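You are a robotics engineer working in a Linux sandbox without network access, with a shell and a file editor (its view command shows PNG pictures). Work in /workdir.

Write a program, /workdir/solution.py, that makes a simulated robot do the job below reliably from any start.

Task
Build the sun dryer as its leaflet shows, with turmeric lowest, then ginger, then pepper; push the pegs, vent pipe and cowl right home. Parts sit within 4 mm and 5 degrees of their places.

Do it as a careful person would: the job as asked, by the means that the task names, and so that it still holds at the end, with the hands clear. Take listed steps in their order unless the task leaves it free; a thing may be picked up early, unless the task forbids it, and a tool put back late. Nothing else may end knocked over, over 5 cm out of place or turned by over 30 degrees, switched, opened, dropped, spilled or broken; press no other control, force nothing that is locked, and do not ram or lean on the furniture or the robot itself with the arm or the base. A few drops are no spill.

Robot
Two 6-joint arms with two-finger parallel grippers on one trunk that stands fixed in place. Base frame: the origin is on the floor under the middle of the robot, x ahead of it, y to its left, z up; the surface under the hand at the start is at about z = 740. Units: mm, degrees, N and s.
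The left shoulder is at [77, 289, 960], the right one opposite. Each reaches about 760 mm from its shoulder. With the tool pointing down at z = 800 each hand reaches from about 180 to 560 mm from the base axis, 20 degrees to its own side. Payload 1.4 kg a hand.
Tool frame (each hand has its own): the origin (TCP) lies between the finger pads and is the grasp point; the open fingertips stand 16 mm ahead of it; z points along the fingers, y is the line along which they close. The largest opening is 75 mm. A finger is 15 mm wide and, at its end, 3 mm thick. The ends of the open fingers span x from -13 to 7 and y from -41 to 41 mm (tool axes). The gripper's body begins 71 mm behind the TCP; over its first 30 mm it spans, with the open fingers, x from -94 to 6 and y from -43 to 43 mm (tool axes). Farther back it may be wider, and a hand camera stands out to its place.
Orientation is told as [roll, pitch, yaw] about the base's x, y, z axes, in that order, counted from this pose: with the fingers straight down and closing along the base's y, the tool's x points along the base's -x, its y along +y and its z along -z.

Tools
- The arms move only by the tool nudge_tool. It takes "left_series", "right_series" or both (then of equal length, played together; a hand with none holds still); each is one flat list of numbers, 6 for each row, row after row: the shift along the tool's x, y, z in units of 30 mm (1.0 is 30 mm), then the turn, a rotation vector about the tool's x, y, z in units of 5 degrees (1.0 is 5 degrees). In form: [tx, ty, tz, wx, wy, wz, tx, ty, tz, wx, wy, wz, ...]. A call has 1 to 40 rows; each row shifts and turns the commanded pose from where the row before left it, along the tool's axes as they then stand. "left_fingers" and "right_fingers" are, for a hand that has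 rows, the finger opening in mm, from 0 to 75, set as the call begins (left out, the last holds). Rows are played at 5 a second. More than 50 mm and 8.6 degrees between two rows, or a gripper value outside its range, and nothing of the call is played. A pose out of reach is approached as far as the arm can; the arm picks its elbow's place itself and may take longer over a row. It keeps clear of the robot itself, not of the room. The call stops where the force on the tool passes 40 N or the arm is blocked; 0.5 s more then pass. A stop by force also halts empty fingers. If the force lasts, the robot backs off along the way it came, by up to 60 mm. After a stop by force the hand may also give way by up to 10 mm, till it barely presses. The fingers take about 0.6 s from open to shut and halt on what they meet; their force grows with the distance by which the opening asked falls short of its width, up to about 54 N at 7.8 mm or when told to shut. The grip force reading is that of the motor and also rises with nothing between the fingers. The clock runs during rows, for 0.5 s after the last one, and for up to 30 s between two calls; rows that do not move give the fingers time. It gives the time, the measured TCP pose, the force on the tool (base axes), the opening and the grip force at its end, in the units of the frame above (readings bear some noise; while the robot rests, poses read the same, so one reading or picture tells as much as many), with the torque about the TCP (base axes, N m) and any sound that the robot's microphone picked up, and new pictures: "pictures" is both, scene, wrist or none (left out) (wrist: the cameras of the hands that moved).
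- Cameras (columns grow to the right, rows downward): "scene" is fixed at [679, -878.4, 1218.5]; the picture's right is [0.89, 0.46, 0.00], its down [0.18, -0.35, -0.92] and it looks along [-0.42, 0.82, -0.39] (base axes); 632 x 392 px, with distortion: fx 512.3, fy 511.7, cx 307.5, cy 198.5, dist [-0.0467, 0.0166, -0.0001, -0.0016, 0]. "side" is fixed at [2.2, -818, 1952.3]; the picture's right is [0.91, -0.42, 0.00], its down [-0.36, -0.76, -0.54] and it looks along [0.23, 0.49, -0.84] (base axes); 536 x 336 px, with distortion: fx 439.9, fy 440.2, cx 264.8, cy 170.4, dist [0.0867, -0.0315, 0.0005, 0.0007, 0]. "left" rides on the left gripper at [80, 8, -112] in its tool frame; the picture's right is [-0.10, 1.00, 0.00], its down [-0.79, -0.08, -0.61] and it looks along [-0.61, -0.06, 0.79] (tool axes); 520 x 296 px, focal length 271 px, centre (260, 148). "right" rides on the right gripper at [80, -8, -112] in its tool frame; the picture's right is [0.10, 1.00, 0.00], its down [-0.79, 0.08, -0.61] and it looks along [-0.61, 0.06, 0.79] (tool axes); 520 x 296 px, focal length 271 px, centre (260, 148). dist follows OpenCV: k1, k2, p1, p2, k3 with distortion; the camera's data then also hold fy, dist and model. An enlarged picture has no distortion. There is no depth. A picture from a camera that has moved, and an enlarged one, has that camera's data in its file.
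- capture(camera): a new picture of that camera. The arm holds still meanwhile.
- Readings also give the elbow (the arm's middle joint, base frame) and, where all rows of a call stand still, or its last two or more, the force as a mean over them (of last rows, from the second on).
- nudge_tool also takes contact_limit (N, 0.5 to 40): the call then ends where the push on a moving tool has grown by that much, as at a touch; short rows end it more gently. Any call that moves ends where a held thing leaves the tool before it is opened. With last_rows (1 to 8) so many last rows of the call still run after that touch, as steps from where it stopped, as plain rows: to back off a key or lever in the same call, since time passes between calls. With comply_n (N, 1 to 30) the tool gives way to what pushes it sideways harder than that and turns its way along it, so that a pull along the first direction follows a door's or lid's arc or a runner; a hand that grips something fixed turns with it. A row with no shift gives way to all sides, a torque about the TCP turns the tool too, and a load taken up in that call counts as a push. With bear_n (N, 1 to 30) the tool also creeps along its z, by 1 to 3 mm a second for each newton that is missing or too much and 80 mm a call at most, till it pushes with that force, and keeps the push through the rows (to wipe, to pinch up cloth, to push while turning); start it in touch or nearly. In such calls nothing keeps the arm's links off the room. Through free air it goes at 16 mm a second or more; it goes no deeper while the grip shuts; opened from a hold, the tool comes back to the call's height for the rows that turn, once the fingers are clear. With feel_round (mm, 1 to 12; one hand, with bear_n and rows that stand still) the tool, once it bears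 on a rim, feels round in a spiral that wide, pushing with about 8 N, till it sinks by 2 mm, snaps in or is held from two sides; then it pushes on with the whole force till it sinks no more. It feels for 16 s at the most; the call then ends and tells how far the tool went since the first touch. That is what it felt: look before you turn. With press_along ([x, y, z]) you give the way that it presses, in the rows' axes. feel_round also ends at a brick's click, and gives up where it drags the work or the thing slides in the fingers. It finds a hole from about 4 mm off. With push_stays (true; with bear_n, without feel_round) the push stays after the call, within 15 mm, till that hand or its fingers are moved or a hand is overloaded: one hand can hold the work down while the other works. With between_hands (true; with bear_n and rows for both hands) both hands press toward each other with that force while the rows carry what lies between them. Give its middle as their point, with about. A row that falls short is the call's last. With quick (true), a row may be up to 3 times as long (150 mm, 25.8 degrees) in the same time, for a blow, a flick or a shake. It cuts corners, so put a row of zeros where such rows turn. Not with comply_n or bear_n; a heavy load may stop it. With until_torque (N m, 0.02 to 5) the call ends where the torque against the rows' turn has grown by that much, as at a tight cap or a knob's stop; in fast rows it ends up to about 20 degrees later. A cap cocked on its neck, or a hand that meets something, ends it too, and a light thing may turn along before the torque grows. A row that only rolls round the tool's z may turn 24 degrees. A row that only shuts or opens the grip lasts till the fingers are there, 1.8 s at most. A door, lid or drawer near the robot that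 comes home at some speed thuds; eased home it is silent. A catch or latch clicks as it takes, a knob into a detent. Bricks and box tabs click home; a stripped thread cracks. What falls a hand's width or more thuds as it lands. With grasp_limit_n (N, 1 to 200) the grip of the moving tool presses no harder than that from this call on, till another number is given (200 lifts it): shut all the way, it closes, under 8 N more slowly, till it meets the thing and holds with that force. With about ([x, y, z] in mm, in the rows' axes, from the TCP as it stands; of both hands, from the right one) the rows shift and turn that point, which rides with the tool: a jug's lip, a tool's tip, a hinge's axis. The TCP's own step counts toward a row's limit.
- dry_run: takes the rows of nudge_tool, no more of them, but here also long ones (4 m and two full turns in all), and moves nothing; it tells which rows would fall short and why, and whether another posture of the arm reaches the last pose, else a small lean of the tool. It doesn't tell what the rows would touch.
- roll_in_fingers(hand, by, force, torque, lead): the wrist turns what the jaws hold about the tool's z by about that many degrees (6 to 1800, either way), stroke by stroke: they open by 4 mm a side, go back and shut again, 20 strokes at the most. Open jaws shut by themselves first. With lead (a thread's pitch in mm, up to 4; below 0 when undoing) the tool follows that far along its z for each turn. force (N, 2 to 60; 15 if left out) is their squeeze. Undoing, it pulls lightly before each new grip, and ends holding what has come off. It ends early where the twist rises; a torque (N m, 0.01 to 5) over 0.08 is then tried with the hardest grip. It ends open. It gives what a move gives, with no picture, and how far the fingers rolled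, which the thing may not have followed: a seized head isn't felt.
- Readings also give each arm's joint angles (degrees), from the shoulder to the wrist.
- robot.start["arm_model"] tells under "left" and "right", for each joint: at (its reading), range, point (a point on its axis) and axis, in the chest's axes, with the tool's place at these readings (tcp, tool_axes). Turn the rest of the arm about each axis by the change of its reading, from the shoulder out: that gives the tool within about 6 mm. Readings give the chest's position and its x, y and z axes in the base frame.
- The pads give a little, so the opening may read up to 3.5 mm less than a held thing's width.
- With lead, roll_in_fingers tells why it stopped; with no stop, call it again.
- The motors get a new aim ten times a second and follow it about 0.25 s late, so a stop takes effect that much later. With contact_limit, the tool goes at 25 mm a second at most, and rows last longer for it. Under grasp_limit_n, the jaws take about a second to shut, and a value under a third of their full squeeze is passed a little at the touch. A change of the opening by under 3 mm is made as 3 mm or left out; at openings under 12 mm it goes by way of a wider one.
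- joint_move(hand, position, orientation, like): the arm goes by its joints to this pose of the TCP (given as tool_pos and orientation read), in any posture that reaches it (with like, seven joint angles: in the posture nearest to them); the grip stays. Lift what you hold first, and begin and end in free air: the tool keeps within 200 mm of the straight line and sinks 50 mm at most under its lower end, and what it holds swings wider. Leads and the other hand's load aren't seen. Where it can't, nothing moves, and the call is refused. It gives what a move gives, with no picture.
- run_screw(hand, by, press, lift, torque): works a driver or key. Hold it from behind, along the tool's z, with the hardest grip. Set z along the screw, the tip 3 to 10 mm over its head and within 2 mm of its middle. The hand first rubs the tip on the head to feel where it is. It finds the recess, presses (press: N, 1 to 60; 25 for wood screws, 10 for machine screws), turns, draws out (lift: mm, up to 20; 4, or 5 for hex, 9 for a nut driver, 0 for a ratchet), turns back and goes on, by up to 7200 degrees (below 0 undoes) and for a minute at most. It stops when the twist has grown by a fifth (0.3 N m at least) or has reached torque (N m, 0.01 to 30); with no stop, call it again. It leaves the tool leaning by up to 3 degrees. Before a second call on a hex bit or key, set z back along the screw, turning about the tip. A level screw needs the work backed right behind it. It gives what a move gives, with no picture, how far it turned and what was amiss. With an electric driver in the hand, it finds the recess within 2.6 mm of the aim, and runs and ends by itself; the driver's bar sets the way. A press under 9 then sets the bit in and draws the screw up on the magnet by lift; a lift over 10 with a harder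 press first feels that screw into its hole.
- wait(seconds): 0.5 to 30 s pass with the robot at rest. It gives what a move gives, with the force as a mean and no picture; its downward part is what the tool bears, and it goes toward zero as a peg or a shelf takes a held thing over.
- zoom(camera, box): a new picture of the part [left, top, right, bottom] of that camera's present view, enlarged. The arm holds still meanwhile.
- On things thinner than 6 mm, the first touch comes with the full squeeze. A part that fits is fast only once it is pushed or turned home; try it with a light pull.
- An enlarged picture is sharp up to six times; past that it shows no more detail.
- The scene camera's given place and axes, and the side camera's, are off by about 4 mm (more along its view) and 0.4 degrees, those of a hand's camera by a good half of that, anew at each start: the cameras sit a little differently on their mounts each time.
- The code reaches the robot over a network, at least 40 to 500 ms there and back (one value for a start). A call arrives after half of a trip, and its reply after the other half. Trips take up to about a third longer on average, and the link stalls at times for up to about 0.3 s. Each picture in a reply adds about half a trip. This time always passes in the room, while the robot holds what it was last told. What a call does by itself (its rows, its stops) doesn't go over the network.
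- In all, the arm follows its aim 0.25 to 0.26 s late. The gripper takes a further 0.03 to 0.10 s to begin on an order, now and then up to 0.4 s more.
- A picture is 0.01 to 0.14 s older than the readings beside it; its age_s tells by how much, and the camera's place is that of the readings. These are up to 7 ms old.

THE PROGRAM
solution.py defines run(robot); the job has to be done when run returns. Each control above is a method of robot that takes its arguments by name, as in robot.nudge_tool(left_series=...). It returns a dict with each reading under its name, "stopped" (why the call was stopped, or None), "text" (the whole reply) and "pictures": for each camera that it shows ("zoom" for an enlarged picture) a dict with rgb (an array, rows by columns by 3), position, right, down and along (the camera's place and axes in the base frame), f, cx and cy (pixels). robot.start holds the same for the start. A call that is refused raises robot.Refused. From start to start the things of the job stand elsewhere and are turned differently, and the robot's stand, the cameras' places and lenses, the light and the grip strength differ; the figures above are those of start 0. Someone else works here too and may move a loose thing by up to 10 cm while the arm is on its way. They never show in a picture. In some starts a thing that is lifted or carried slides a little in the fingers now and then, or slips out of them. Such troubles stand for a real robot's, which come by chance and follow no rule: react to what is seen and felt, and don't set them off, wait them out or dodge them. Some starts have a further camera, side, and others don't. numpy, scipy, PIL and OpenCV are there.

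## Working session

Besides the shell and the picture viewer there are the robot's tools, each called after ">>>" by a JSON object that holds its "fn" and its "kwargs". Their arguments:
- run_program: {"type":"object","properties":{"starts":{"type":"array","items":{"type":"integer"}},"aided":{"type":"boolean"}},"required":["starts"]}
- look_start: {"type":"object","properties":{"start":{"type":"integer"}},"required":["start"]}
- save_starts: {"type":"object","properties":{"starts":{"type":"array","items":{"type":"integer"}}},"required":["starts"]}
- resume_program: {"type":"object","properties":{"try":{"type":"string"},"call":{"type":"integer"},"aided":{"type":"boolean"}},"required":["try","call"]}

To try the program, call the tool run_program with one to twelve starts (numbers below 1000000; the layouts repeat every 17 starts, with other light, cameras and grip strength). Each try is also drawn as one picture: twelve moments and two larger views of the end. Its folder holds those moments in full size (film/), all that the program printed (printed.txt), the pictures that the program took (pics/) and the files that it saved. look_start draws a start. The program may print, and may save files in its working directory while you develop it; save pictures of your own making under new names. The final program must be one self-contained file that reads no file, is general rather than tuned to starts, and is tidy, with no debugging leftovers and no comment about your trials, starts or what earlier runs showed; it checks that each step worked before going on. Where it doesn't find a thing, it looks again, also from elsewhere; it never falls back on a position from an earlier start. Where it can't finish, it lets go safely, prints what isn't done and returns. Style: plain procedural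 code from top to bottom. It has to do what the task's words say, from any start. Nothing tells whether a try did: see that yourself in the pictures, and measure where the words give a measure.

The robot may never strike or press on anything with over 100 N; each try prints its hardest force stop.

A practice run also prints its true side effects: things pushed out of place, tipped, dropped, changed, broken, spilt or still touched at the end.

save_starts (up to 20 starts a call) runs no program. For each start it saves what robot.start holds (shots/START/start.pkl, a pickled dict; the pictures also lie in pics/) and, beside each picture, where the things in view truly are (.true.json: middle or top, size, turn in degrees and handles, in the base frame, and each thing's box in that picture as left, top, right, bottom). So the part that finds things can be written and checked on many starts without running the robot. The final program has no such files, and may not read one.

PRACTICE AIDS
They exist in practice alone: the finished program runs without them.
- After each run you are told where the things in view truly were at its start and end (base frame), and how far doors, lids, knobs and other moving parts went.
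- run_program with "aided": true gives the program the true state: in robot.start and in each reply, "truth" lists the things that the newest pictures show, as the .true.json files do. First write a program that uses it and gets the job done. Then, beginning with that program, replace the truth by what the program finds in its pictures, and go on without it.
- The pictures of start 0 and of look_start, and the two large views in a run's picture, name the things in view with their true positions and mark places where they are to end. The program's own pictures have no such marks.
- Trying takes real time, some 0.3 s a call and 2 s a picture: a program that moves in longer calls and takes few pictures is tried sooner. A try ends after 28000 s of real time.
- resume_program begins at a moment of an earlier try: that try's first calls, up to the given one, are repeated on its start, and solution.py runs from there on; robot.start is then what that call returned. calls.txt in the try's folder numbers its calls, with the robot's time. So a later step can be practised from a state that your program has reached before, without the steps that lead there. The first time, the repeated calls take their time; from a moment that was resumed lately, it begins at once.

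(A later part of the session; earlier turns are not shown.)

```bash
cd /workdir && cat src/65_sites.py src/70_motion.py
```

```text
# ---------------------------------------------------------------- where things are taken and set

SEATS = {'side': [shift(-80, 0, 20), turn('z', 180) @ shift(-80, 0, 20)], 'back': [shift(0, 58, 20)],
         'pane': [shift(0, -58, 20)], 'turmeric': [shift(z=50)], 'ginger': [shift(z=82)], 'pepper': [shift(z=114)],
         'roof': [shift(z=145)], 'peg': [shift(-88, 0, 164), turn('z', 180) @ shift(-88, 0, 164)],
         'pipe': [shift(z=158.7)], 'cowl': [shift(z=203.2)]}
SIDES, PANELS, PEGS = ('side 1', 'side 2'), ('back', 'pane'), ('peg 1', 'peg 2')
PUSH_FITS = PEGS + ('pipe', 'cowl')
STEPS = SIDES + ('back',) + TRAYS + ('pane', 'roof') + PUSH_FITS
# A part's way in, as offsets from its seat: where it is looked at, just before the mouth, just inside it, and on.
INTO_SLOT = [(0, 0, 30), (0, 0, 24), (0, 0, 11)]
INTO_GROOVES = [(0, 0, 135), (0, 0, 129), (0, 0, 115), (0, 0, 80), (0, 0, 40)]
WAYS_IN = {'side': INTO_SLOT, 'back': INTO_GROOVES, 'pane': INTO_GROOVES,
           'tray': [(0, -132, 3), (0, -124, 3), (0, -106, 3), (0, -92, 3), (0, -45, 3), (0, 0, 3)],
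           'roof': [(0, 0, 45), (0, 0, 39), (0, 0, 24)], 'peg': [(-36, 0, 16), (-33, 0, 0.5), (-21, 0, 0.5)],
           'pipe': [(0, 0, 24), (0, 0, 18), (0, 0, 5)], 'cowl': [(0, 0, 20), (0, 0, 14), (0, 0, 3)]}
WAYS_OUT = {'tray': [(0, 0, 18), (0, -35, 18), (0, -70, 18)]}  # the empty hand's
RISE = [(0, 0, 18), (0, 0, 42)]


def bench_site(T):
    """A place on the bench, with the offsets that a hand passes with and without the thing."""
    return dict(frame=None, seat=T, pose=T, loaded=np.array([(0, 0, 44.0), (0, 0, 16)]), empty=np.array(RISE, float), cost=0)


def holder_site(seat):
    return dict(bench_site(pose('holder') @ seat), frame='holder', seat=seat, loaded=np.array(INTO_SLOT, float))


def seat_site(name, home, short=0):
    """A place in the dryer. A peg is let go some way short of its home, where the fingers are clear of the tenon."""
    T = pose('base') @ home @ shift(-short)
    return dict(frame='base', seat=home @ shift(-short), home=home, pose=T, cost=short / 4,
                loaded=np.add(WAYS_IN[KIND[name]], (short, 0, 0)) @ T[:3, :3].T,
                empty=np.array(WAYS_OUT.get(KIND[name], RISE)) @ T[:3, :3].T)


def site_of(name):
    """The site where a thing stands now."""
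    if name in W['seated'] and apart(relative(name, 'base')[0], W['seated'][name])[0] < 30:
        return dict(seat_site(name, W['seated'][name]), pose=pose(name))
    if W['nodes'][name]['parent'] == 'holder':
        return dict(holder_site(IN_HOLDER[name]), pose=pose(name))
    return bench_site(pose(name))


def is_taken(name, seat):
    return any(other != name and apart(seat, taken)[0] < 0.5 for other, taken in W['seated'].items())


def target_sites(name, front):
    """Where a part belongs. Of two like seats, the one farther from the robot is filled first."""
    seats = [front @ seat for seat in SEATS.get(name, SEATS.get(KIND[name])) if not is_taken(name, front @ seat)]
    seats.sort(key=lambda seat: -(pose('base') @ seat)[0, 3])
    if KIND[name] == 'peg':
        return [seat_site(name, seat, short) for seat in seats for short in (8, 14, 19)]
    return [seat_site(name, seat) for seat in seats[:1]]


def stopover_sites(name, count):
    """Free places where a part can be set down to be taken anew."""
    if name in PANELS:
        grooves = [SEATS[panel][0] for panel in PANELS]
        return [holder_site(IN_HOLDER[name])] + [seat_site(name, seat) for seat in grooves if not is_taken(name, seat)]
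    T = (shift(RNG.uniform(200, 580, count), RNG.uniform(-480, 480, count), TABLE) @ turn('z', RNG.uniform(0, 360, count))
         @ REST_POSES[KIND[name]][0])
    balls = load_balls(name, np.eye(4))
    centres = apply(T, balls[:, :3])
    on_bench = (centres[..., :2] @ W['bench'][:, :2].T + W['bench'][:, 2]).max((1, 2)) < -15
    boxes = [(np.eye(4), np.array(limits, float), 0.0) for limits in ROOM[:1] + W['unseen']]
    boxes += [b for other in W['things'] if other != name for b in thing_boxes(other, pose(other))]
    gaps = np.where(on_bench, gaps_to(centres, balls[:, 3], boxes), 0)
    return [dict(bench_site(place), cost=(40 - gap) / 2) for place, gap in zip(T, gaps) if gap > 14]


def reach_at(hand, name, site, poses):
    """Joint angles along a site's ways for each like pose of the thing and each grasp, and the room they leave."""
    offsets = np.vstack([np.zeros(3), site['empty'], site['loaded']])
    q = joints_for(hand, shift(*offsets.T)[:, None, None] @ (site['pose'] @ ALIKE[KIND[name]][:, None] @ poses))
    return q, joint_room(hand, q).min(0)


def rate_grasps(hand, name, site, grasps, boxes, least=0.8):
    """Cost, by like pose and grasp, of handling a thing at a site; infinite where it can't be done."""
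    q, room = reach_at(hand, name, site, grasps['poses'])
    gaps = np.where(room > least + 0.7, 40.0, -99.0)
    for k, (width, opening) in itertools.product(range(len(q)), set(zip(grasps['widths'], grasps['openings']))):
        empty, alive = k <= len(site['empty']), (gaps > least) & (grasps['widths'] == width)
        gaps[alive] = np.minimum(gaps[alive], clearance(hand, q[k][alive], gripper_balls(opening if empty else width),
                                                        boxes + (thing_boxes(name, site['pose']) if empty else [])))
    costs = 50 / (np.maximum(room, 0) + 2) + 12 / (np.maximum(gaps - least, 0) + 1) + site['cost']
    return np.where(gaps > least, costs, np.inf)


def usable_grasps(hand, name, site, grasps, boxes):
    """Those grasps that serve at a site, the best first, with its cost added and turned to the best like pose."""
    grasps = subset(grasps, reach_at(hand, name, site, grasps['poses'])[1].max(0) > 1.5)
    costs = rate_grasps(hand, name, site, grasps, boxes)
    grasps = dict(grasps, costs=grasps['costs'] + costs.min(0), poses=ALIKE[KIND[name]][costs.argmin(0)] @ grasps['poses'])
    return subset(grasps, np.argsort(grasps['costs'])[:np.isfinite(grasps['costs']).sum()])


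def transfers(hand, name, grasps, source, boxes, target):
    """Plans for taking a thing at the source with some of the grasps, which all serve at the target."""
    grasps = usable_grasps(hand, name, source, grasps, boxes)
    return [dict(subset(grasps, k), hand=hand, source=source, target=target) for k in range(min(4, len(grasps['costs'])))]


def best_reach(hand, name, grasps, places):
    """For each of many poses of a thing, the most joint room that one of the grasps leaves above it."""
    poses = (ALIKE[KIND[name]][:, None] @ grasps['poses'][:40]).reshape(-1, 4, 4)
    poses = RNG.permutation(poses[(places[0] @ poses)[:, 2, 2] < -0.3])[:40]
    return joint_room(hand, joints_for(hand, shift(z=25) @ places[:, None] @ poses)).max(1, initial=-99)


def relays(name, source, boxes, endings, later):
    """Plans for bringing a thing to a stopover from which, among the later boxes, an ending (hand, grasps, target) can be had."""
    starts = {hand: usable_grasps(hand, name, source, GRASPS[KIND[name]], boxes[hand]) for hand in HANDS}
    stops = [stop for stop in stopover_sites(name, 4000)[:400] if apart(stop['pose'], source['pose'])[0] > 5]
    if not stops or not endings:
        return []
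    places = np.array([stop['pose'] for stop in stops])
    reach = np.minimum(np.max([best_reach(hand, name, starts[hand], places) for hand in HANDS], 0),
                       np.max([best_reach(hand, name, grasps, places) for hand, grasps, _ in endings], 0))
    plans = []
    for k in np.argsort([stop['cost'] for stop in stops] - np.minimum(reach, 20))[:60]:
        firsts = [plan for hand in HANDS for plan in transfers(
            hand, name, usable_grasps(hand, name, stops[k], subset(starts[hand], slice(150)), boxes[hand]),
            source, boxes[hand], stops[k])]
        onward = [plan['costs'] for hand, grasps, target in (endings if firsts else [])
                  for plan in transfers(hand, name, subset(grasps, slice(150)), stops[k], later[hand], target)]
        plans += [dict(plan, costs=plan['costs'] + min(onward)) for plan in (firsts if onward else [])]
        if len(plans) > 24:
            break
    return plans


def endings_at(name, targets, boxes):
    endings = [(hand, usable_grasps(hand, name, target, GRASPS[KIND[name]], boxes[hand]), target)
               for hand in HANDS for target in targets]
    return [ending for ending in endings if len(ending[1]['costs'])]


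def direct_plans(name, source, endings, boxes):
    return [plan for hand, grasps, target in endings for plan in transfers(hand, name, grasps, source, boxes[hand], target)]


def cheapest(plans):
    """The best of some plans; after setbacks, chance has a growing share in the choice."""
    if not plans:
        raise Setback('no grasp was found that serves both where it lies and where it goes')
    return min(plans, key=lambda plan: plan['costs'] * RNG.uniform(1, 1 + 0.1 * W['setbacks']))


def boxes_for(name):
    return {hand: obstacles(hand, [name], False) for hand in HANDS}


def choose_plan(name, front):
    """The hand and grasp with which to take a part: straight to its seat if that can be done, else to a stopover."""
    source, boxes = site_of(name), boxes_for(name)
    endings = endings_at(name, target_sites(name, front), boxes)
    return cheapest(direct_plans(name, source, endings, boxes) or relays(name, source, boxes, endings, boxes))


def rehearse(front):
    """Goes through the steps in thought. Gives for each what will be in the way, the endings and the cost."""
    kept, steps = {key: W[key].copy() for key in ('x', 'P', 'nodes', 'seated')}, {}
    for name in STEPS:
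        boxes, targets = boxes_for(name), target_sites(name, front)
        endings = endings_at(name, targets, boxes)
        detour = (1000 if name == 'pane' else 60) + min([grasps['costs'][0] for _, grasps, _ in endings], default=5000)
        plan = min(direct_plans(name, site_of(name), endings, boxes), key=lambda plan: plan['costs'],
                   default=dict(costs=detour, target=targets[0]))
        steps[name] = dict(boxes=boxes, endings=endings, cost=plan['costs'])
        W['seated'][name] = plan['target']['home']
        put(name, 'base', W['seated'][name], np.eye(6))
    W.update(kept)
    return steps


def finger_depth(poses, x, y, z):
    """How far the deepest of some points on a plane lies inside a finger's outline, for each tool pose."""
    points = apply(inv(poses), np.array(list(itertools.product([x], np.linspace(*y, 7), np.linspace(*z, 7)))))
    across, along = points[..., 0], points[..., 2]
    return np.minimum(np.minimum(16 - along, 7 - across), 0.8 * (across + 5) + 0.6 * (16 - along)).max(1)


def pinch_poses(count):
    """Tool poses in a peg's seat with one finger behind its head and the other on the tenon, beside its tip; and their costs."""
    lean, tilt, yaw, y, z = RNG.uniform((-75, -14, -20, -10, -4), (75, 14, 20, 10, 10), (count, 5)).T
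    poses = (shift(-1, y, z) @ turn('z', yaw) @ turn('y', tilt) @ turn('x', lean) @ turn('z', RNG.choice((-90, 90), count))
             @ DOWN @ shift(z=-16))
    above_roof = apply(poses, box(-5, 7, -24, 24, 16, 16))[..., 2].min(1) + 7
    margins = np.min([finger_depth(poses, -18, (-7, 7), (-7, 7)) - 2, finger_depth(poses, 16, (-18, 18), (-7, 11.5)) - 2, above_roof]
                     + [-finger_depth(poses, x, (-3.5, 3.5), (-3.5, 3.5)) for x in (16, 26)], 0)
    keep = margins > 1.5
    return poses[keep], (np.hypot(tilt, yaw) / 6 + np.abs(lean) / 60 + 10 / np.clip(margins, 1, 3))[keep]
# ---------------------------------------------------------------- moving

ROW_UNITS = np.r_[30.0, 30, 30, np.radians([5, 5, 5])]
STICTION = np.array([0.04, 0.15, 0.1, 0.24, 0.28, 0.26])  # degrees by which a moving joint trails its aim
STIFFNESS = np.array([310.0, 350, 300, 12, 12, 12])  # N m per radian
HARDEST_PUSH = 32


class Setback(Exception):
    """A step did not work; its text says how."""


def control(name, **arguments):
    reply = getattr(W['robot'], name)(**arguments)
    take_readings(reply)
    W['snaps'] += str(reply.get('heard', '')).count('snap')
    return reply


def nudge(hand, steps, gap=None, **options):
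    """Plays steps (poses, each in the tool's axes after the one before) and keeps track of the arm's aim."""
    rows = to_twist(np.asarray(steps)) / ROW_UNITS
    if gap is not None:
        options[hand + '_fingers'] = float(gap)
    reply = control('nudge_tool', **{hand + '_series': rows.ravel().tolist()}, **options)
    aims = [W['aim'][hand]]
    for step in from_twist(rows * ROW_UNITS):
        aims += list(between(aims[-1], aims[-1] @ step, 8))
    W['aim'][hand] = aims[apart(np.array(aims), W['state'][hand]['read'])[0].argmin() if reply['stopped'] else -1]
    if 'measured' in str(reply['stopped']):
        W['aim'][hand] = W['state'][hand]['read']
    return not reply['stopped']


def follow(hand, q, gap=None, **options):
    """Goes through true joint angles, one a row. Tells whether the arm got through without a stop."""
    errors, state, last = W['x'][W['arms'][hand]], W['state'][hand], true_joints(hand)
    play, trail, aims = state['play'], W['trail'][hand], [state['q']]
    for row in q:
        moving = np.abs(row - last) > 0.04
        trail = np.where(moving, np.sign(row - last) * STICTION, trail)
        play = -np.sign(trail[0]) if moving[0] else play
        last = np.where(moving, row, last)
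        aims.append(row - error_terms(hand, row - errors[:6], play) @ errors + trail - W['trail'][hand])
    poses = link_frames(hand, np.array(aims), nominal_mount(hand))[5]
    steps = inv(poses[:-1]) @ poses[1:]
    through = all(nudge(hand, steps[first:first + 40], gap, **options) for first in range(0, len(steps), 40))
    moved = W['state'][hand]['q'] - state['q']
    short = np.clip(W['trail'][hand] + aims[-1] - W['state'][hand]['q'], -STICTION, STICTION)
    W['trail'][hand] = np.where(np.abs(moved) > 0.5, trail, short)
    return through


def eased(count):
    return (1 - np.cos(np.linspace(0, np.pi, count + 1)[1:, None])) / 2


def travel(hand, path, gap=None):
    for goal in path[1:]:
        start = true_joints(hand)
        tool = tool_at(hand, np.linspace(start, goal, 21))
        mm, degrees = apart(tool[:-1], tool[1:])
        count = int(20 * max(mm.max() / 22, degrees.max() / 4.6)) + 3
        if not follow(hand, start + (goal - start) * eased(count), gap):
            raise Setback('the arm was stopped on its way')
    W['aim'][hand] = W['state'][hand]['read']


def glide(hand, T, pace=8.0, gap=None, **options):
    """Takes the tool straight to a pose, by pace mm a row. Tells whether it got through without a stop."""
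    slack = from_twist(W['x'][W['nodes'][hand]['at']])
    mm, degrees = apart(pose(hand), T)
    q = joints_for(hand, between(pose(hand), T, int(max(mm / pace, 2 * degrees / pace)) + 1) @ inv(slack))
    if joint_room(hand, q).min() < -3:
        raise Setback('a pose is out of reach')
    return follow(hand, q, gap, **options)


def miss(hand, T, points, free=(0, 0, 0)):
    """How far points that ride with the tool are from where the pose T puts them, save along a free direction."""
    errors = apply(T @ inv(pose(hand)), points) - points
    return np.linalg.norm(errors - 0.7 * np.outer(errors @ free, free), axis=1).max()


def settle(hand, T, tolerance, free=(0, 0, 1), tries=5):
    """Goes to a pose in free air and corrects what the soft joints leave."""
    for _ in range(tries):
        name = W['held'][hand]
        points = outline(name) if name else apply(pose(hand), [(0, 0, 10), (0, 0, -30), (20, 0, 0)])
        log('  miss', miss(hand, T, points, free))  # DEV
        if miss(hand, T, points, free) < tolerance:
            break
        if not glide(hand, T, 6):
            raise Setback('the arm was stopped on its way')
    W['aim'][hand] = W['state'][hand]['read']


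def set_fingers(hand, gap, **options):
    nudge(hand, [np.eye(4)] * 3, gap, **options)


def relax(hand):
    """Takes the arm's aim back to where the tool is, so that it no longer presses."""
    log('  lead', tw(inv(W['state'][hand]['read']) @ W['aim'][hand]))  # DEV
    mm, degrees = apart(W['aim'][hand], W['state'][hand]['read'])
    if mm > 3:
        poses = np.concatenate([[W['aim'][hand]], between(W['aim'][hand], W['state'][hand]['read'], int(mm / 10 + degrees / 4) + 2)])
        nudge(hand, inv(poses[:-1]) @ poses[1:])


def press_down(hand, point):
    """Pushes straight down at a point, harder by steps, until something snaps. Tells whether it did.

    Each joint's aim leads by its share of the torque, so that the soft wrist pushes without tilting the tool."""
    points, axes = joint_axes(hand, link_frames(hand, true_joints(hand), pose('mount ' + hand)))
    lead = np.degrees((axes * np.cross((point - points) / 1000, (0, 0, -1))).sum(1) / STIFFNESS)
    start, snaps, force = W['state'][hand]['q'], W['snaps'], 0

    def ramp(forces):
        poses = link_frames(hand, start + np.outer(forces, lead), nominal_mount(hand))[5]
        return nudge(hand, inv(poses[:-1]) @ poses[1:])

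    while force < HARDEST_PUSH and W['snaps'] == snaps:
        force += 4
        if not ramp(force - np.array([4, 2, 0, 0, 0])):
            return W['snaps'] > snaps
    ramp(np.linspace(force, 0, force // 3 + 2))
    return W['snaps'] > snaps
```

```bash
cd /workdir && cat src/80_skills.py
```

```text
# ---------------------------------------------------------------- handling

# What takes a part, where that isn't both sides, and how high above their own origins such parts take it.
ANCHORS = {'side': (), 'pipe': ('roof',), 'cowl': ('pipe',)}
MOUTH_HEIGHTS = {'side': 125, 'roof': 28, 'pipe': 54}


def path_to(hand, goal, gap):
    name, upright = W['held'][hand], None
    balls = gripper_balls(max(gap, W['state'][hand]['gap']))
    if name:
        T = relative(name, hand)[0]
        balls = np.vstack([balls, load_balls(name, T)])
        upright = T[:3, 2] if KIND[name] == 'tray' else None
    return find_path(hand, true_joints(hand), goal, balls, obstacles(hand, [name]), upright)


def go(hand, goal, gap=None):
    """Takes an arm to true joint angles by a clear way."""
    path = path_to(hand, goal, gap or 0)
    if path is None:
        raise Setback('no clear way was found')
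    travel(hand, path, gap)


def go_near(hand, poses, gap=None):
    """Goes to the first of some tool poses that is within reach and has room, or else to the roomiest."""
    name, q = W['held'][hand], joints_for(hand, poses)
    balls = gripper_balls(gap or W['state'][hand]['gap'])
    if name:
        balls = np.vstack([balls, load_balls(name, relative(name, hand)[0])])
    go(hand, q[np.minimum(clearance(hand, q, balls, obstacles(hand, [name])), 10).argmax()], gap)


def park(hand):
    if np.abs(true_joints(hand) - PARK).max() > 10:
        go(hand, PARK)


def pass_through(hand, offsets, **options):
    """Moves the tool, without turning it, through offsets from where it is."""
    start = pose(hand)
    return all(glide(hand, shift(*offset) @ start, **options) for offset in offsets)


def misfit(name, T):
    """How far a thing is from a pose, in mm and degrees, going by the nearest of its like poses."""
    offsets = inv(T @ ALIKE[KIND[name]]) @ pose(name)
    middle, turns = model_of(name)['middle'], to_twist(offsets)[:, 3:] * (1, 1, model_of(name)['turns'] > 0)
    nearest = apart(np.eye(4), offsets)[1].argmin()
    return np.linalg.norm(apply(offsets[nearest], middle) - middle), np.degrees(np.linalg.norm(turns[nearest]))


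def site_pose(name, site):
    """Where a thing has to go at a site; in the dryer, that goes by where the parts that take it really are."""
    if site['frame'] != 'base':
        return (pose(site['frame']) if site['frame'] else np.eye(4)) @ site['seat']
    anchors, base = ANCHORS.get(KIND[name], SIDES), pose('base')
    if name in PEGS:
        anchors = [min(SIDES, key=lambda side: apart(W['seated'][side], site['seat'])[0])]
    if not anchors:
        return base @ site['seat']
    real = np.array([apply(relative(other, 'base')[0], (0, 0, MOUTH_HEIGHTS[KIND[other]]))[0] for other in anchors])
    ideal = np.array([apply(W['seated'][other], (0, 0, MOUTH_HEIGHTS[KIND[other]]))[0] for other in anchors])
    skew = np.degrees((real[0, 1] - real[-1, 1]) / (ideal[0, 0] - ideal[-1, 0])) if len(anchors) == 2 else 0.0
    return base @ shift(*(real - ideal).mean(0)) @ turn('z', skew) @ site['seat']


def in_tool_spread(name, T, mm, degrees):
    """Covariance, in a held thing's axes, from standard deviations in the tool's; T is its pose in the tool."""
    A = adjoint(inv(T))
    return without_spin(name, A @ spread(mm, degrees) @ A.T)


def check_place(name, pictures):
    """Makes sure that a thing still stands where it was seen."""
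    before = pose(name)
    spreads = [level_spread(name, before, 0.3, 0.3), level_spread(name, before, 10, 7)]
    matches = study_together(pictures, name, spreads)
    log('  place', name, np.round(matches, 2), misfit(name, before))  # DEV
    if max(matches, default=1) < GOOD_MATCH or misfit(name, before)[0] > 8:
        raise Setback(f'the {name} was not where it had been seen')


def check_grip(hand, pictures):
    """Measures how the held thing sits in the fingers; it can slide and turn between their pads."""
    name = W['held'][hand]
    T = relative(name, hand)[0]
    spreads = [in_tool_spread(name, T, (1.2, 0.15, 1.2), (0.5, 2, 0.5)), in_tool_spread(name, T, (8, 0.3, 8), (1.5, 12, 1.5))]
    matches = study_together(pictures, name, spreads)
    log('  grip', name, np.round(matches, 2), 'slid', tw(relative(name, hand)[0] @ inv(W['nodes'][name]['pose'])))  # DEV
    if W['state'][hand]['gap'] < 1.5:
        raise Setback(f'the {name} slipped out of the fingers')
    return max(matches, default=0) > GOOD_MATCH


def look_at(cameras, points, names):
    """Enlarged pictures of some points, with the named things fitted to them."""
    pictures = [picture for picture in (snapshot(camera, points) for camera in cameras) if picture]
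    for picture in pictures:
        study(picture, names)
    return pictures


def dryer(leave_out=None):
    return ['base'] + [name for name in W['seated'] if name != leave_out]


def take(name, plan):
    """Looks at a thing from close by, grips it, lifts it and checks the grip."""
    hand, grasp, opening = plan['hand'], plan['poses'], plan['openings']
    park(OTHER[hand])
    backed = [shift(z=up) @ pose(name) @ grasp @ shift(z=-back) for back, up in ((65, 0), (45, 25), (25, 45), (0, 60), (0, 42))]
    go_near(hand, np.array(backed), opening)
    study(snapshot(hand), [other for other in W['things'] if other != name])
    check_place(name, look_at([hand], outline(name), []))
    log_truth(name)  # DEV
    go(hand, joints_for(hand, shift(z=18) @ pose(name) @ grasp))
    settle(hand, shift(z=18) @ pose(name) @ grasp, 1.2)
    check_place(name, look_at([hand], outline(name), []))
    settle(hand, shift(z=18) @ pose(name) @ grasp, 1.2)
    if not glide(hand, pose(name) @ grasp, 5, contact_limit=14) and not glide(hand, pose(name) @ grasp, 4, contact_limit=10):
        raise Setback('the fingers met something')
    settle(hand, pose(name) @ grasp, 1.2, (0, 0, 0), 3)
    log('  before grip', tw(inv(pose(hand)) @ pose(name) @ grasp))  # DEV
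    set_fingers(hand, 0)
    if abs(W['state'][hand]['gap'] - plan['widths'] + 1.2) > 3.2:
        set_fingers(hand, opening)
        raise Setback(f'the fingers missed the {name}')
    in_hand = from_twist(to_twist(relative(name, hand)[0] @ grasp) * (1, 0, 1, 0, 1, 0)) @ inv(grasp)
    put(name, hand, in_hand, in_tool_spread(name, in_hand, (0.8, 0.3, 0.8), 0.8))
    W['held'][hand] = name
    W['seated'].pop(name, None)
    pass_through(hand, plan['source']['loaded'][::-1], pace=6)
    check_grip(hand, look_at([hand, 'scene'], outline(name), []))
    mm, degrees = apart(inv(in_hand), inv(relative(name, hand)[0]))
    if mm > 7 or degrees > 12:
        raise Setback(f'the {name} slid in the fingers')


def like_pose(hand, name, site):
    """The like pose in which the held thing goes to a site most easily with the grip as it is, or None."""
    grasp = dict(poses=inv(relative(name, hand)[0])[None], widths=np.array([W['grip']['widths']]),
                 openings=np.array([W['grip']['openings']]))
    costs = rate_grasps(hand, name, dict(site, pose=site_pose(name, site)), grasp, obstacles(hand, [name], False), -1.5)[:, 0]
    return ALIKE[KIND[name]][costs.argmin()] if np.isfinite(costs.min()) else None


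def look_at_work(hand, name, site, helper=False):
    """Measures a held part together with what is to take it; the other hand's camera can add a view."""
    points = np.vstack([outline(name), apply(site_pose(name, site) @ inv(pose(name)), outline(name))])
    fixed = {'base': dryer(), 'holder': ['holder'], None: []}[site['frame']]
    view = find_view(OTHER[hand], points, [name], (200, 380)) if helper else None
    path = path_to(OTHER[hand], view, 12) if view is not None else None
    if path:
        travel(OTHER[hand], path, 12)
    pictures = look_at(['scene', hand] + [OTHER[hand]] * bool(path), points, [])
    if fixed:
        matches = study_together(pictures, fixed[0], [level_spread(fixed[0], pose(fixed[0]), mm, mm / 2) for mm in (0.2, 6)])
        for other in fixed[1:]:
            loosen(other, without_spin(other, spread(0.15, 0.15)))
        matches += [match for picture in pictures for match in study(picture, fixed[1:]).values()]
        if max(matches, default=1) < FAIR_MATCH:
            raise Setback(f'the {fixed[0]} was not where it had been seen')
    seen = check_grip(hand, pictures)
    log('  doubt', doubt(name, 'base'), 'helper', bool(path))  # DEV
    park(OTHER[hand])
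    return seen


def slide_in(hand, goal, way):
    """Follows a way in by feel. Gives the number of its points that were reached before the part was held up."""
    for k in range(1, len(way)):
        direction = (way[k] - way[k - 1]) / np.linalg.norm(way[k] - way[k - 1])
        for _ in range(2):
            glide(hand, goal(way[k]), 4, contact_limit=16)
            lag = (goal(way[k]) - pose(hand))[:3, 3] @ direction
            log('  at', way[k], 'lag', lag, tw(inv(goal(way[k])) @ pose(hand)))  # DEV
            if lag < 2.6:
                break
        else:
            return k
    return len(way)


def let_go(hand, name, site):
    """Takes the push off a thing that stands, opens the fingers, backs away and sees where it has come to rest."""
    relax(hand)
    T = pose(name)
    set_fingers(hand, W['grip']['openings'])
    W['held'][hand] = None
    if site['frame']:
        put(name, site['frame'], inv(pose(site['frame'])) @ T, without_spin(name, spread(0.8, 0.8)))
    else:
        T = shift(*T[:2, 3], site['seat'][2, 3]) @ inv(shift(*site['seat'][:3, 3])) @ site['seat'] @ site['like']
        put(name, None, T, level_spread(name, T, 2.5, 2.5))
    if 'home' in site:
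        W['seated'][name] = site['home']
    pass_through(hand, site['empty'])
    pictures = look_at([hand, 'scene'], outline(name), dryer(name))
    wide = without_spin(name, spread(5, 5)) if site['frame'] else level_spread(name, T, 10, 10)
    matches = study_together(pictures, name, [wide * 0, wide])
    log('  result', name, np.round(matches, 2), misfit(name, site_pose(name, site)))  # DEV
    log_truth(name)  # DEV
    if max(matches, default=1) < FAIR_MATCH:
        raise Setback(f'the {name} did not stay where it was put')


def put_in(hand, name, site):
    """Carries the held thing to a site and puts it in; where it is held up, it is drawn back and measured anew."""
    def goal(offset):
        return shift(*offset) @ site_pose(name, site) @ site['like'] @ inv(relative(name, hand)[0])

    def choose_like():
        site['like'] = like_pose(hand, name, site)
        if site['like'] is None:
            raise Setback(f'with this grip, the place for the {name} is out of reach')

    look, mouth, *inside = site['loaded']
    steps = int(np.linalg.norm(inside[0] - mouth) / 4.5) + 2 if inside else 1
    way = np.vstack([np.linspace(mouth, (inside + [mouth])[0], steps)] + inside[1:] + [(0, 0, 0.5 * (name in PEGS))])
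    choose_like()
    go_near(hand, np.array([goal(look + (0, 0, rise)) for rise in (25, 12, 0)]))
    look_at_work(hand, name, site)
    for attempt in range(4):
        choose_like()
        go(hand, joints_for(hand, goal(look)))
        settle(hand, goal(look), 1.2)
        seen = look_at_work(hand, name, site, attempt > 0)
        if site['frame'] and not attempt and (not seen or doubt(name, site['frame']) > 0.8):
            look_at_work(hand, name, site, True)
        log_truth(name)  # DEV
        checkpoint('hover ' + name)  # DEV
        inward = (way[1] - way[0]) / np.linalg.norm(way[1] - way[0])
        aside = np.cross(inward, RNG.normal(0, 0.5 * max(attempt - 1, 0), 3))
        settle(hand, goal(look), 1.5)
        settle(hand, goal(mouth + aside), 0.7, inward)
        snaps, reached = W['snaps'], slide_in(hand, goal, way + aside)
        if reached == len(way):
            if name not in PEGS:
                glide(hand, goal((0, 0, -1.5)), 2, contact_limit=12)
            look_at_work(hand, name, site)
            mm, degrees = misfit(name, site_pose(name, site))
            log('  held misfit', mm, degrees)  # DEV
            if mm < (3.2 if site['frame'] else 6) and degrees < 6:
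                if name in ('pipe', 'cowl') and 'home' in site:
                    push_home(hand, name, snaps)
                return let_go(hand, name, site)
        relax(hand)
        for offset in list(way[:reached][::-1]) + [look]:
            if np.linalg.norm((goal(offset) - pose(hand))[:3, 3]) > 8:
                glide(hand, goal(offset), 6)
    raise Setback(f'the {name} would not go in')


def push_home(hand, name, snaps):
    """Presses the held pipe or cowl down until it snaps in; snaps is the count from before it was set on."""
    for _ in range(2):
        if W['snaps'] == snaps:
            relax(hand)
            press_down(hand, pose(name)[:3, 3])
    if W['snaps'] > snaps:
        W['pushed'].add(name)


def pinch_home(name):
    """Squeezes a peg that has been started home between two fingers, so that the push doesn't shift the dryer."""
    site, (poses, costs), choices = seat_site(name, W['seated'][name]), pinch_poses(20000), []
    short = -(inv(site_pose(name, site)) @ pose(name))[0, 3]
    behind, opening = shift(-max(short - 13, 0)), min(48 + 2 * max(short, 0), 75)
    for hand in HANDS:
        boxes, rooms, gaps = obstacles(hand, [name], False), [], []
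        for offset, gap in ((shift(z=30) @ behind, opening), (behind, opening), (np.eye(4), 46)):
            q = joints_for(hand, site_pose(name, site) @ offset @ poses)
            rooms.append(joint_room(hand, q))
            gaps.append(clearance(hand, q, gripper_balls(gap), boxes))
        room, gap = np.min(rooms, 0), np.min(gaps, 0)
        choices += [dict(hand=hand, poses=poses[k], costs=costs[k] + 15 / room[k] + 2 / gap[k])
                    for k in np.flatnonzero((room > 1.5) & (gap > 0.5))]
    plan = cheapest(choices)
    hand = plan['hand']
    log('  pinch', hand, short, plan['costs'], len(choices), tw(plan['poses']))  # DEV

    def goal(offset):
        return site_pose(name, site) @ offset @ plan['poses']

    park(OTHER[hand])
    go(hand, joints_for(hand, goal(shift(z=30) @ behind)), opening)
    settle(hand, goal(shift(z=18) @ behind), 1.5)
    look_at([hand, 'scene'], np.vstack([outline(name), apply(site_pose(name, site), box(-30, 40, -35, 35, -20, 20))]), dryer())
    settle(hand, goal(shift(z=18) @ behind), 1.0)
    if not glide(hand, goal(behind), 4, contact_limit=14) and not glide(hand, goal(behind), 3, contact_limit=10):
        raise Setback('the fingers met something')
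    settle(hand, goal(np.eye(4)), 0.8, (0, 0, 0), 4)
    checkpoint('pinch ' + name)  # DEV
    snaps = W['snaps']
    set_fingers(hand, 0)
    set_fingers(hand, 0)
    if W['snaps'] > snaps:
        W['pushed'].add(name)
    set_fingers(hand, 52)
    pass_through(hand, RISE)
    loosen(name, np.diag([short ** 2 / 9, 0.1, 0.1, 1e-3, 1e-3, 1e-3]))
    W['x'][W['nodes'][name]['at']][0] += short * (name in W['pushed'])
    pictures = look_at([hand, 'scene'], outline(name), dryer(name))
    matches = study_together(pictures, name, [np.zeros((6, 6)), np.diag([short ** 2, 0, 0, 0, 0, 0])])
    log('  pinched', name in W['pushed'], np.round(matches, 2), misfit(name, site_pose(name, site)))  # DEV
    log_truth(name)  # DEV
```

```bash
cd /workdir && cat src/90_job.py dev/hooks.py dev/tools.py build.py
```

```text
# ---------------------------------------------------------------- the job

SURVEY = np.array([[-10, -5, 85, 78, 105, -100], [15, -5, 90, 75, 115, -90], [40, -10, 95, 70, 120, -100],
                   [60, 20, 75, 60, 110, -100], [45, 35, 55, 70, 110, -100], [25, 5, 85, 75, 90, 0],
                   [35, 10, 80, 70, 75, 90]], float)  # joint angles that hold a hand's camera high over the bench
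OVER_BENCH, OVER_BACK = (0, 900, -900, 900, 0, TABLE + 175, 0), (580, 900, -900, 900, 0, TABLE + 275, 0)
BY_SIZE = ('base', 'holder', 'roof') + SIDES + PANELS + TRAYS + ('leaflet', 'pipe', 'cowl') + PEGS
MOST_SETBACKS = 14


def survey_pictures(scatter):
    """Pictures of the whole bench from high above; scatter (degrees) gives other viewpoints."""
    for hand in HANDS:
        park(hand)
    pictures = [snapshot('scene')]
    for hand in HANDS:
        poses = SURVEY + RNG.uniform(-scatter, scatter, SURVEY.shape) * (1.5, 0.7, 0.7, 0.7, 1, 2)
        for q in poses[clearance(hand, poses, gripper_balls(12), obstacles(hand)) > 25]:
            path = path_to(hand, q, 12)
            if path:
                travel(hand, path, 12)
                pictures.append(snapshot(hand))
        park(hand)
    return pictures


def find_rack(pictures):
    """Finds the holder with the four boards that stand in it at the start."""
    if find('rack', pictures, REST_POSES['rack']):
        W['nodes']['holder'] = W['nodes'].pop('rack')
        W['things'][-1:] = ['holder', *IN_HOLDER]
        for name, T in IN_HOLDER.items():
            put(name, 'holder', T, spread((0.5, 0.5, 0.2), 0.3) + level_spread(name, T, 1.0, 0.3))


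def drop_moved(pictures):
    """Forgets those things that the pictures no longer show where they were."""
    now = dict(state=dict(W['state']))
    for name in [name for name in BY_SIZE if name in W['things'] and name not in W['done']]:
        loosen(name, level_spread(name, pose(name), 2, 1.5))
        shown = by_sight(pictures, name)[:4]
        match = study_stored(shown, name)
        log('   still', name, len(shown), match)  # DEV
        if len(shown) > 1 and match < FAIR_MATCH:
            W['things'].remove(name)
            W['seated'].pop(name, None)
    revisit(now)


def survey(needed):
    """Looks over the bench, checks what is known and finds what isn't. It looks again from elsewhere for what is needed."""
    pictures = []
    for scatter in (0, 12, 20):
        new = survey_pictures(scatter)
        drop_moved(new)
        pictures, missing = new + pictures[:16], [name for name in BY_SIZE if name not in W['things']]
        for name in missing:
            if name == 'holder' and name not in W['nodes']:
                find_rack(pictures)
            elif name not in W['things'] and (name not in IN_HOLDER or 'holder' in W['nodes']):
                find(name, pictures, REST_POSES[KIND[name]])
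        name_trays(pictures, [name for name in TRAYS if name in missing and name in W['things']])
        if all(name in W['things'] for name in needed):
            note_bench(pictures)
            W['unseen'] += [OVER_BACK] * ('leaflet' not in W['things'])
            note_survey(pictures)  # DEV
            return
    raise Setback('not found: ' + ', '.join(name for name in needed if name not in W['things']))


def set_aside(hand, name):
    """Puts a held part back where it came from or, failing that, on a free place."""
    sites = [W['grip']['source']] + sorted(stopover_sites(name, 2000), key=lambda site: site['cost'])[:200]
    usable = (site for site in sites if like_pose(hand, name, site) is not None)
    for site in itertools.islice(usable, 3):
        try:
            return put_in(hand, name, site)
        except Setback as problem:
            log('  SETBACK aside', problem)  # DEV
            if not W['held'][hand] or W['state'][hand]['gap'] < 1.5:
                return None
    for _ in range(12):
        lower = shift(z=-min(25, outline(name)[:, 2].min() - TABLE + 3)) @ pose(hand)
        if not joint_room(hand, joints_for(hand, lower)) > 0 or not glide(hand, lower, 4, contact_limit=8):
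            break
    relax(hand)
    return set_fingers(hand, W['grip']['openings'])


def free_hands():
    """Leaves both hands empty and clear of the work, whatever state a step was left in."""
    for hand in HANDS:
        name = W['held'][hand]
        if name and W['state'][hand]['gap'] > 1.5:
            set_aside(hand, name)
        if W['held'][hand]:
            W['held'][hand] = None
            W['things'].remove(name)
        if pose(hand)[2, 3] < TABLE + 260:
            relax(hand)
            balls, boxes = gripper_balls(W['state'][hand]['gap']), obstacles(hand)
            poses = np.array([shift(z=up) @ pose(hand) @ shift(z=-back) for up, back in ((40, 0), (25, 20), (0, 40), (20, 0))])
            gaps = np.minimum(clearance(hand, joints_for(hand, poses), balls, boxes), 12)
            if gaps.max() > -20:
                glide(hand, poses[gaps.argmax()], 6, contact_limit=20)


def attempt(name, step, *arguments):
    """Tries a step for a part. After a setback it frees the hands and looks over the bench again."""
    try:
        step(name, *arguments)
    except Setback as problem:
        log('SETBACK', name, problem)  # DEV
        W['setbacks'] += 1
        if W['setbacks'] > MOST_SETBACKS:
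            raise
        free_hands()
        survey(['base', name])


def move(name, plan):
    log('PLAN', name, plan['hand'], plan['costs'], plan['target']['frame'], tw(plan['poses']))  # DEV
    checkpoint(name)  # DEV
    W['grip'] = plan
    take(name, plan)
    put_in(plan['hand'], name, plan['target'])


def is_handy(name, later):
    """Whether a part can go straight to its seat at its step, from where it lies now."""
    return any(plan['costs'] < 40 for plan in direct_plans(name, site_of(name), later['endings'], later['boxes']))


def make_handy(name, later):
    plans = relays(name, site_of(name), boxes_for(name), later['endings'], later['boxes'])
    if plans:
        move(name, cheapest(plans))


def advance(name, front):
    """Does the next thing that brings a part toward its home."""
    if name not in W['things']:
        survey(['base', name])
    if name in PEGS and name in W['seated'] and misfit(name, pose('base') @ W['seated'][name])[0] < 24:
        return pinch_home(name)
    return move(name, choose_plan(name, front))


def is_home(name, front):
    if name not in W['seated'] or (name in PUSH_FITS and name not in W['pushed']):
        return False
    mm, degrees = np.array([misfit(name, pose('base') @ front @ seat) for seat in SEATS.get(name, SEATS.get(KIND[name]))]).min(0)
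    log('  home?', name, mm, degrees)  # DEV
    return mm < 3.3 and degrees < 4.2


def build():
    W['unseen'] = [OVER_BENCH, OVER_BACK]
    survey(('base',) + STEPS)
    rehearsals = [(turn('z', degrees), rehearse(turn('z', degrees))) for degrees in (0, 180)]
    front, steps = min(rehearsals, key=lambda rehearsal: sum(step['cost'] for step in rehearsal[1].values()))
    log('front', heading(front), {name: round(step['cost']) for name, step in steps.items()})  # DEV
    W['front'] = front  # DEV
    for name in PUSH_FITS:  # the growing dryer can bar the way to small parts that lie close to it
        for _ in range(3):
            if name in W['things'] and not is_handy(name, steps[name]):
                attempt(name, make_handy, steps[name])
    assemble(front)


def assemble(front):
    for name in STEPS:
        for _ in range(8):
            if name not in W['done']:
                attempt(name, advance, front)
                W['done'] += [name] * int(is_home(name, front))
        if name not in W['done']:
            raise Setback(f'the {name} did not come to sit in its place')


def run(robot):
    W['robot'] = robot
    W['robot'] = dev_start(robot)  # DEV
    start_filter(robot.start)
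    for stint in (build, free_hands, lambda: park('left'), lambda: park('right')):
        try:
            stint()
        except (Setback, robot.Refused) as problem:
            print('Stopped:', problem)
    left_over = [name for name in STEPS if name not in W['done']]
    print('Not done: ' + ', '.join(left_over) if left_over else 'The dryer is built.')
    dev_end()  # DEV
# ---- dev hooks
import os as _os,pickle as _pk,time as _tm,json as _js,glob as _gl
np.set_printoptions(precision=2,suppress=True,linewidth=170)
DEV=dict(log=None,calls=0,truth=[],t=0,pics=0,t0=_tm.time())
_NAME={'slate dryer base':'base','dryer side':'side','black back panel':'back','turmeric tray':'turmeric','ginger tray':'ginger','pepper tray':'pepper','framed front pane':'pane','glazed dryer roof':'roof','roof peg':'peg','black vent pipe':'pipe','vent cowl':'cowl','panel holder':'holder','sun dryer leaflet':'leaflet'}
def log(*a):
    s=' '.join(f'{x:.2f}' if isinstance(x,float) else str(x) for x in a)
    if DEV['log']: DEV['log'].write(s+'\n');DEV['log'].flush()
    elif DEV.get('echo'): print(s)
def tw(T): return np.round(to_twist(T)*[1,1,1,57.3,57.3,57.3],2)
def note_fit(picture,name,fit):
    d=apart(relative(name,picture['eye'])[0],fit['pose'])
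    log(f"      fit {picture['camera']} f{picture['f']:.0f} {name} m{fit['match']:.2f} n{fit['worth']:.0f} w{fit['width']:.1f} d{d[0]:.1f}mm {d[1]:.1f}deg")
class Proxy:
    def __init__(s,r): s.r=r;s.start=r.start;s.Refused=r.Refused;DEV['truth']=r.start.get('truth',[])
    def __getattr__(s,k):
        f=getattr(s.r,k)
        def g(**a):
            r=f(**a);DEV['calls']+=1;DEV['t']=r.get('time_s',DEV['t']);DEV['reply']=r
            if r.get('truth'): DEV['truth']=r['truth']
            h=[h for h in HANDS if h+'_series' in a]
            o=f"  [{DEV['calls']}] {DEV['t']:.0f}s {k}"
            if h:
                h=h[0];rows=np.reshape(a[h+'_series'],(-1,6))
                o+=f" {h} n{len(rows)} {np.linalg.norm(rows[:,:3],axis=1).sum()*30:.1f}mm pos{r[h+'_tool_pos']} F{r.get(h+'_mean force',r[h+'_ft_force'])} gap{r[h+'_finger_gap']} g{r[h+'_finger_force']}"
            o+=' '+' '.join(f'{x}={y}' for x,y in a.items() if not x.endswith('_series'))
            if r.get('stopped'): o+=' STOPPED '+str(r['stopped'])
            extra=[l for l in r['text'].splitlines() if not l.startswith(('time_s','left_','right_','chest','left joints','right joints'))]
            if extra and k not in('zoom','capture'): o+=' || '+' '.join(extra)[:400]
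            log(o);return r
        return g
def dev_start(robot):
    DEV['log']=open('log.txt','w');DEV['s']=int(_os.getcwd().split('start')[-1].split('_')[0]);return Proxy(robot)
def checkpoint(tag):
    d={k:v for k,v in W.items() if k not in('robot','layers','pictures')}
    _pk.dump((d,DEV['calls']),open(f"ck_{DEV['calls']:04d}_{tag.replace(' ','')}.pkl",'wb'));log('== checkpoint',tag,'call',DEV['calls'],f"cpu {_tm.process_time():.0f} wall {_tm.time()-DEV['t0']:.0f}")
def restore(path):
    d,DEV['calls']=_pk.load(open(path,'rb'));W.update(d)
def _tpose(t):
    n=_NAME[t['name']];c=t['centre'];T=shift(c[0],c[1],t['foot_top_z'][0])@turn('z',t['yaw'])
    if n=='side': return T@shift(-5)
    if n=='leaflet': return T@turn('z',90)@shift(-96.5)@REST_POSES[n][0]
    return T@REST_POSES[KIND.get(n,n)][0]
def dev_layout(s):
    th={}
    for f in sorted(_gl.glob(f'/workdir/shots/{s%17}/pics/*.true.json')):
        for t in _js.load(open(f))['things']:
            if t['name'] in _NAME: th[(t['name'],tuple(t['centre']))]=t
    out={}
    for t in sorted(th.values(),key=lambda t:-t['centre'][1]):
        n=_NAME[t['name']]
        if n in('side','peg'): n+=' 2' if n+' 1' in out else ' 1'
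        out[n]=_tpose(t)
    if 'holder' not in out: out['holder']=out['side 1']@inv(IN_HOLDER['side 1'])
    return out
def log_truth(name):
    """true middle of a thing against the estimate, in the dryer's axes"""
    c=apply(pose(name),model_of(name)['middle'])[0]
    L=[t for t in DEV['truth'] if _NAME.get(t['name'])==name.split()[0]]
    if not L: return
    t=min(L,key=lambda t:np.linalg.norm(t['centre']-c));B=pose('base')
    log('    truth',name,'in base',apply(inv(B),t['centre'])[0],'est',apply(inv(B),c)[0],'yaw',t['yaw'],'est',round(heading(pose(name)),1),'tilt',t.get('tilt'),t['foot_top_z'],t['size'])
def note_picture(picture,names):
    if not DEV['log'] or not picture or picture.get('noted'): return
    picture['noted']=1;_os.makedirs('snap',exist_ok=True)
    d={k:v for k,v in W.items() if k not in('robot','layers','pictures')}
    picture.setdefault('call',DEV['calls']);k=picture['call']
    while _os.path.exists(f'snap/{k}.pkl'): k=str(k)+'b'
    _pk.dump((d,picture,list(names)),open(f'snap/{k}.pkl','wb'));log('    snap',k)
def note_survey(pictures):
    if DEV['log'] and not _os.path.exists('survey.pkl'):
        _pk.dump(({k:v for k,v in W.items() if k not in('robot','layers')},[{k:v for k,v in p.items() if k!='shades'} for p in pictures],DEV['truth']),open('survey_done.pkl','wb'))
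def dev_end():
    checkpoint('end');print('setbacks',W['setbacks'],'cpu',round(_tm.process_time()))
import os
os.environ['OPENBLAS_NUM_THREADS']='1'
import sys,pickle,json,glob,time
sys.path.insert(0,'/workdir/dev')
import prog
from prog import *
from PIL import Image
np.set_printoptions(precision=2,suppress=True,linewidth=170)
NAME={'slate dryer base':'base','dryer side':'side','black back panel':'back','turmeric tray':'turmeric','ginger tray':'ginger','pepper tray':'pepper','framed front pane':'pane','glazed dryer roof':'roof','roof peg':'peg','black vent pipe':'pipe','vent cowl':'cowl','panel holder':'holder','sun dryer leaflet':'leaflet'}
def tpose(t):
    n=NAME[t['name']];c=t['centre'];T=shift(c[0],c[1],t['foot_top_z'][0])@turn('z',t['yaw'])
    if n=='side': return T@shift(-5)
    if n=='leaflet': return T@turn('z',90)@shift(-96.5)@REST_POSES[n][0]
    return T@REST_POSES[KIND.get(n,n)][0]
def layout(s):
    th={}
    for f in sorted(glob.glob(f'/workdir/shots/{s%17}/pics/*.true.json')):
        for t in json.load(open(f))['things']:
            if t['name'] in NAME: th[(t['name'],tuple(t['centre']))]=t
    out={}
    for t in sorted(th.values(),key=lambda t:-t['centre'][1]):
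        n=NAME[t['name']]
        if n in('side','peg'): n+=' 2' if n+' 1' in out else ' 1'
        out[n]=tpose(t)
    if 'holder' not in out: out['holder']=out['side 1']@inv(IN_HOLDER['side 1'])
    return out
def start_of(s): return pickle.load(open(f'/workdir/shots/{s}/start.pkl','rb'))
def set_truth(s,mm=.4,deg=.3):
    for n,T in layout(s).items():
        put(n,None,T,level_spread(n,T,mm,deg));W['things'].append(n)
def overlay(pic,names=None,scale=2,gamma=1):
    img=cv2.resize(pic['rgb'],None,fx=scale,fy=scale,interpolation=cv2.INTER_CUBIC)
    if gamma!=1: img=(255*(img/255.)**gamma).astype(np.uint8)
    for n in names or W['things']:
        S=edge_samples(pic,model_of(n),relative(n,pic['eye'])[0],stage(pic['camera'],[n]))
        for u,nn in zip(S['uv'],S['normal']):
            t=np.array([nn[1],-nn[0]])*.7
            a,b=[tuple(int(round(v)) for v in (((u+w*t)+.5)*scale-.5)*16) for w in(-1,1)]
            cv2.line(img,a,b,(0,255,0),1,cv2.LINE_AA,4)
    return img
def sheet(ims,cols,path='/tmp/m.png',labels=None):
    H=max(i.shape[0] for i in ims);Wd=max(i.shape[1] for i in ims);rows=-(-len(ims)//cols)
    m=np.zeros((rows*H,cols*Wd,3),np.uint8)
    for k,i in enumerate(ims):
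        m[k//cols*H:k//cols*H+i.shape[0],k%cols*Wd:k%cols*Wd+i.shape[1]]=i
        if labels: cv2.putText(m,str(labels[k]),(k%cols*Wd+4,k//cols*H+14),0,.5,(255,255,0))
    Image.fromarray(m).save(path)
def load_survey(s):
    f=sorted(glob.glob(f'/workdir/runs/*_start{s}/survey.pkl'))[-1]
    d,pics,truth=pickle.load(open(f,'rb'));W.clear();W.update(d);return pics,truth
import glob,sys
def source(dev=True):
    s='\n\n'.join(open(f).read().rstrip('\n')+'\n' for f in sorted(glob.glob('/workdir/src/*.py')))
    if not dev: return ''.join(l for l in s.splitlines(True) if not l.rstrip().endswith('# DEV'))
    return s+'\n\n'+open('/workdir/dev/hooks.py').read()
if __name__=='__main__':
    s=source();open('/workdir/dev/prog.py','w').write(s)
    if len(sys.argv)>1:
        open('/workdir/solution.py','w').write(source(False) if sys.argv[1]=='final' else s+'\n\n'+open(sys.argv[1]).read())
```

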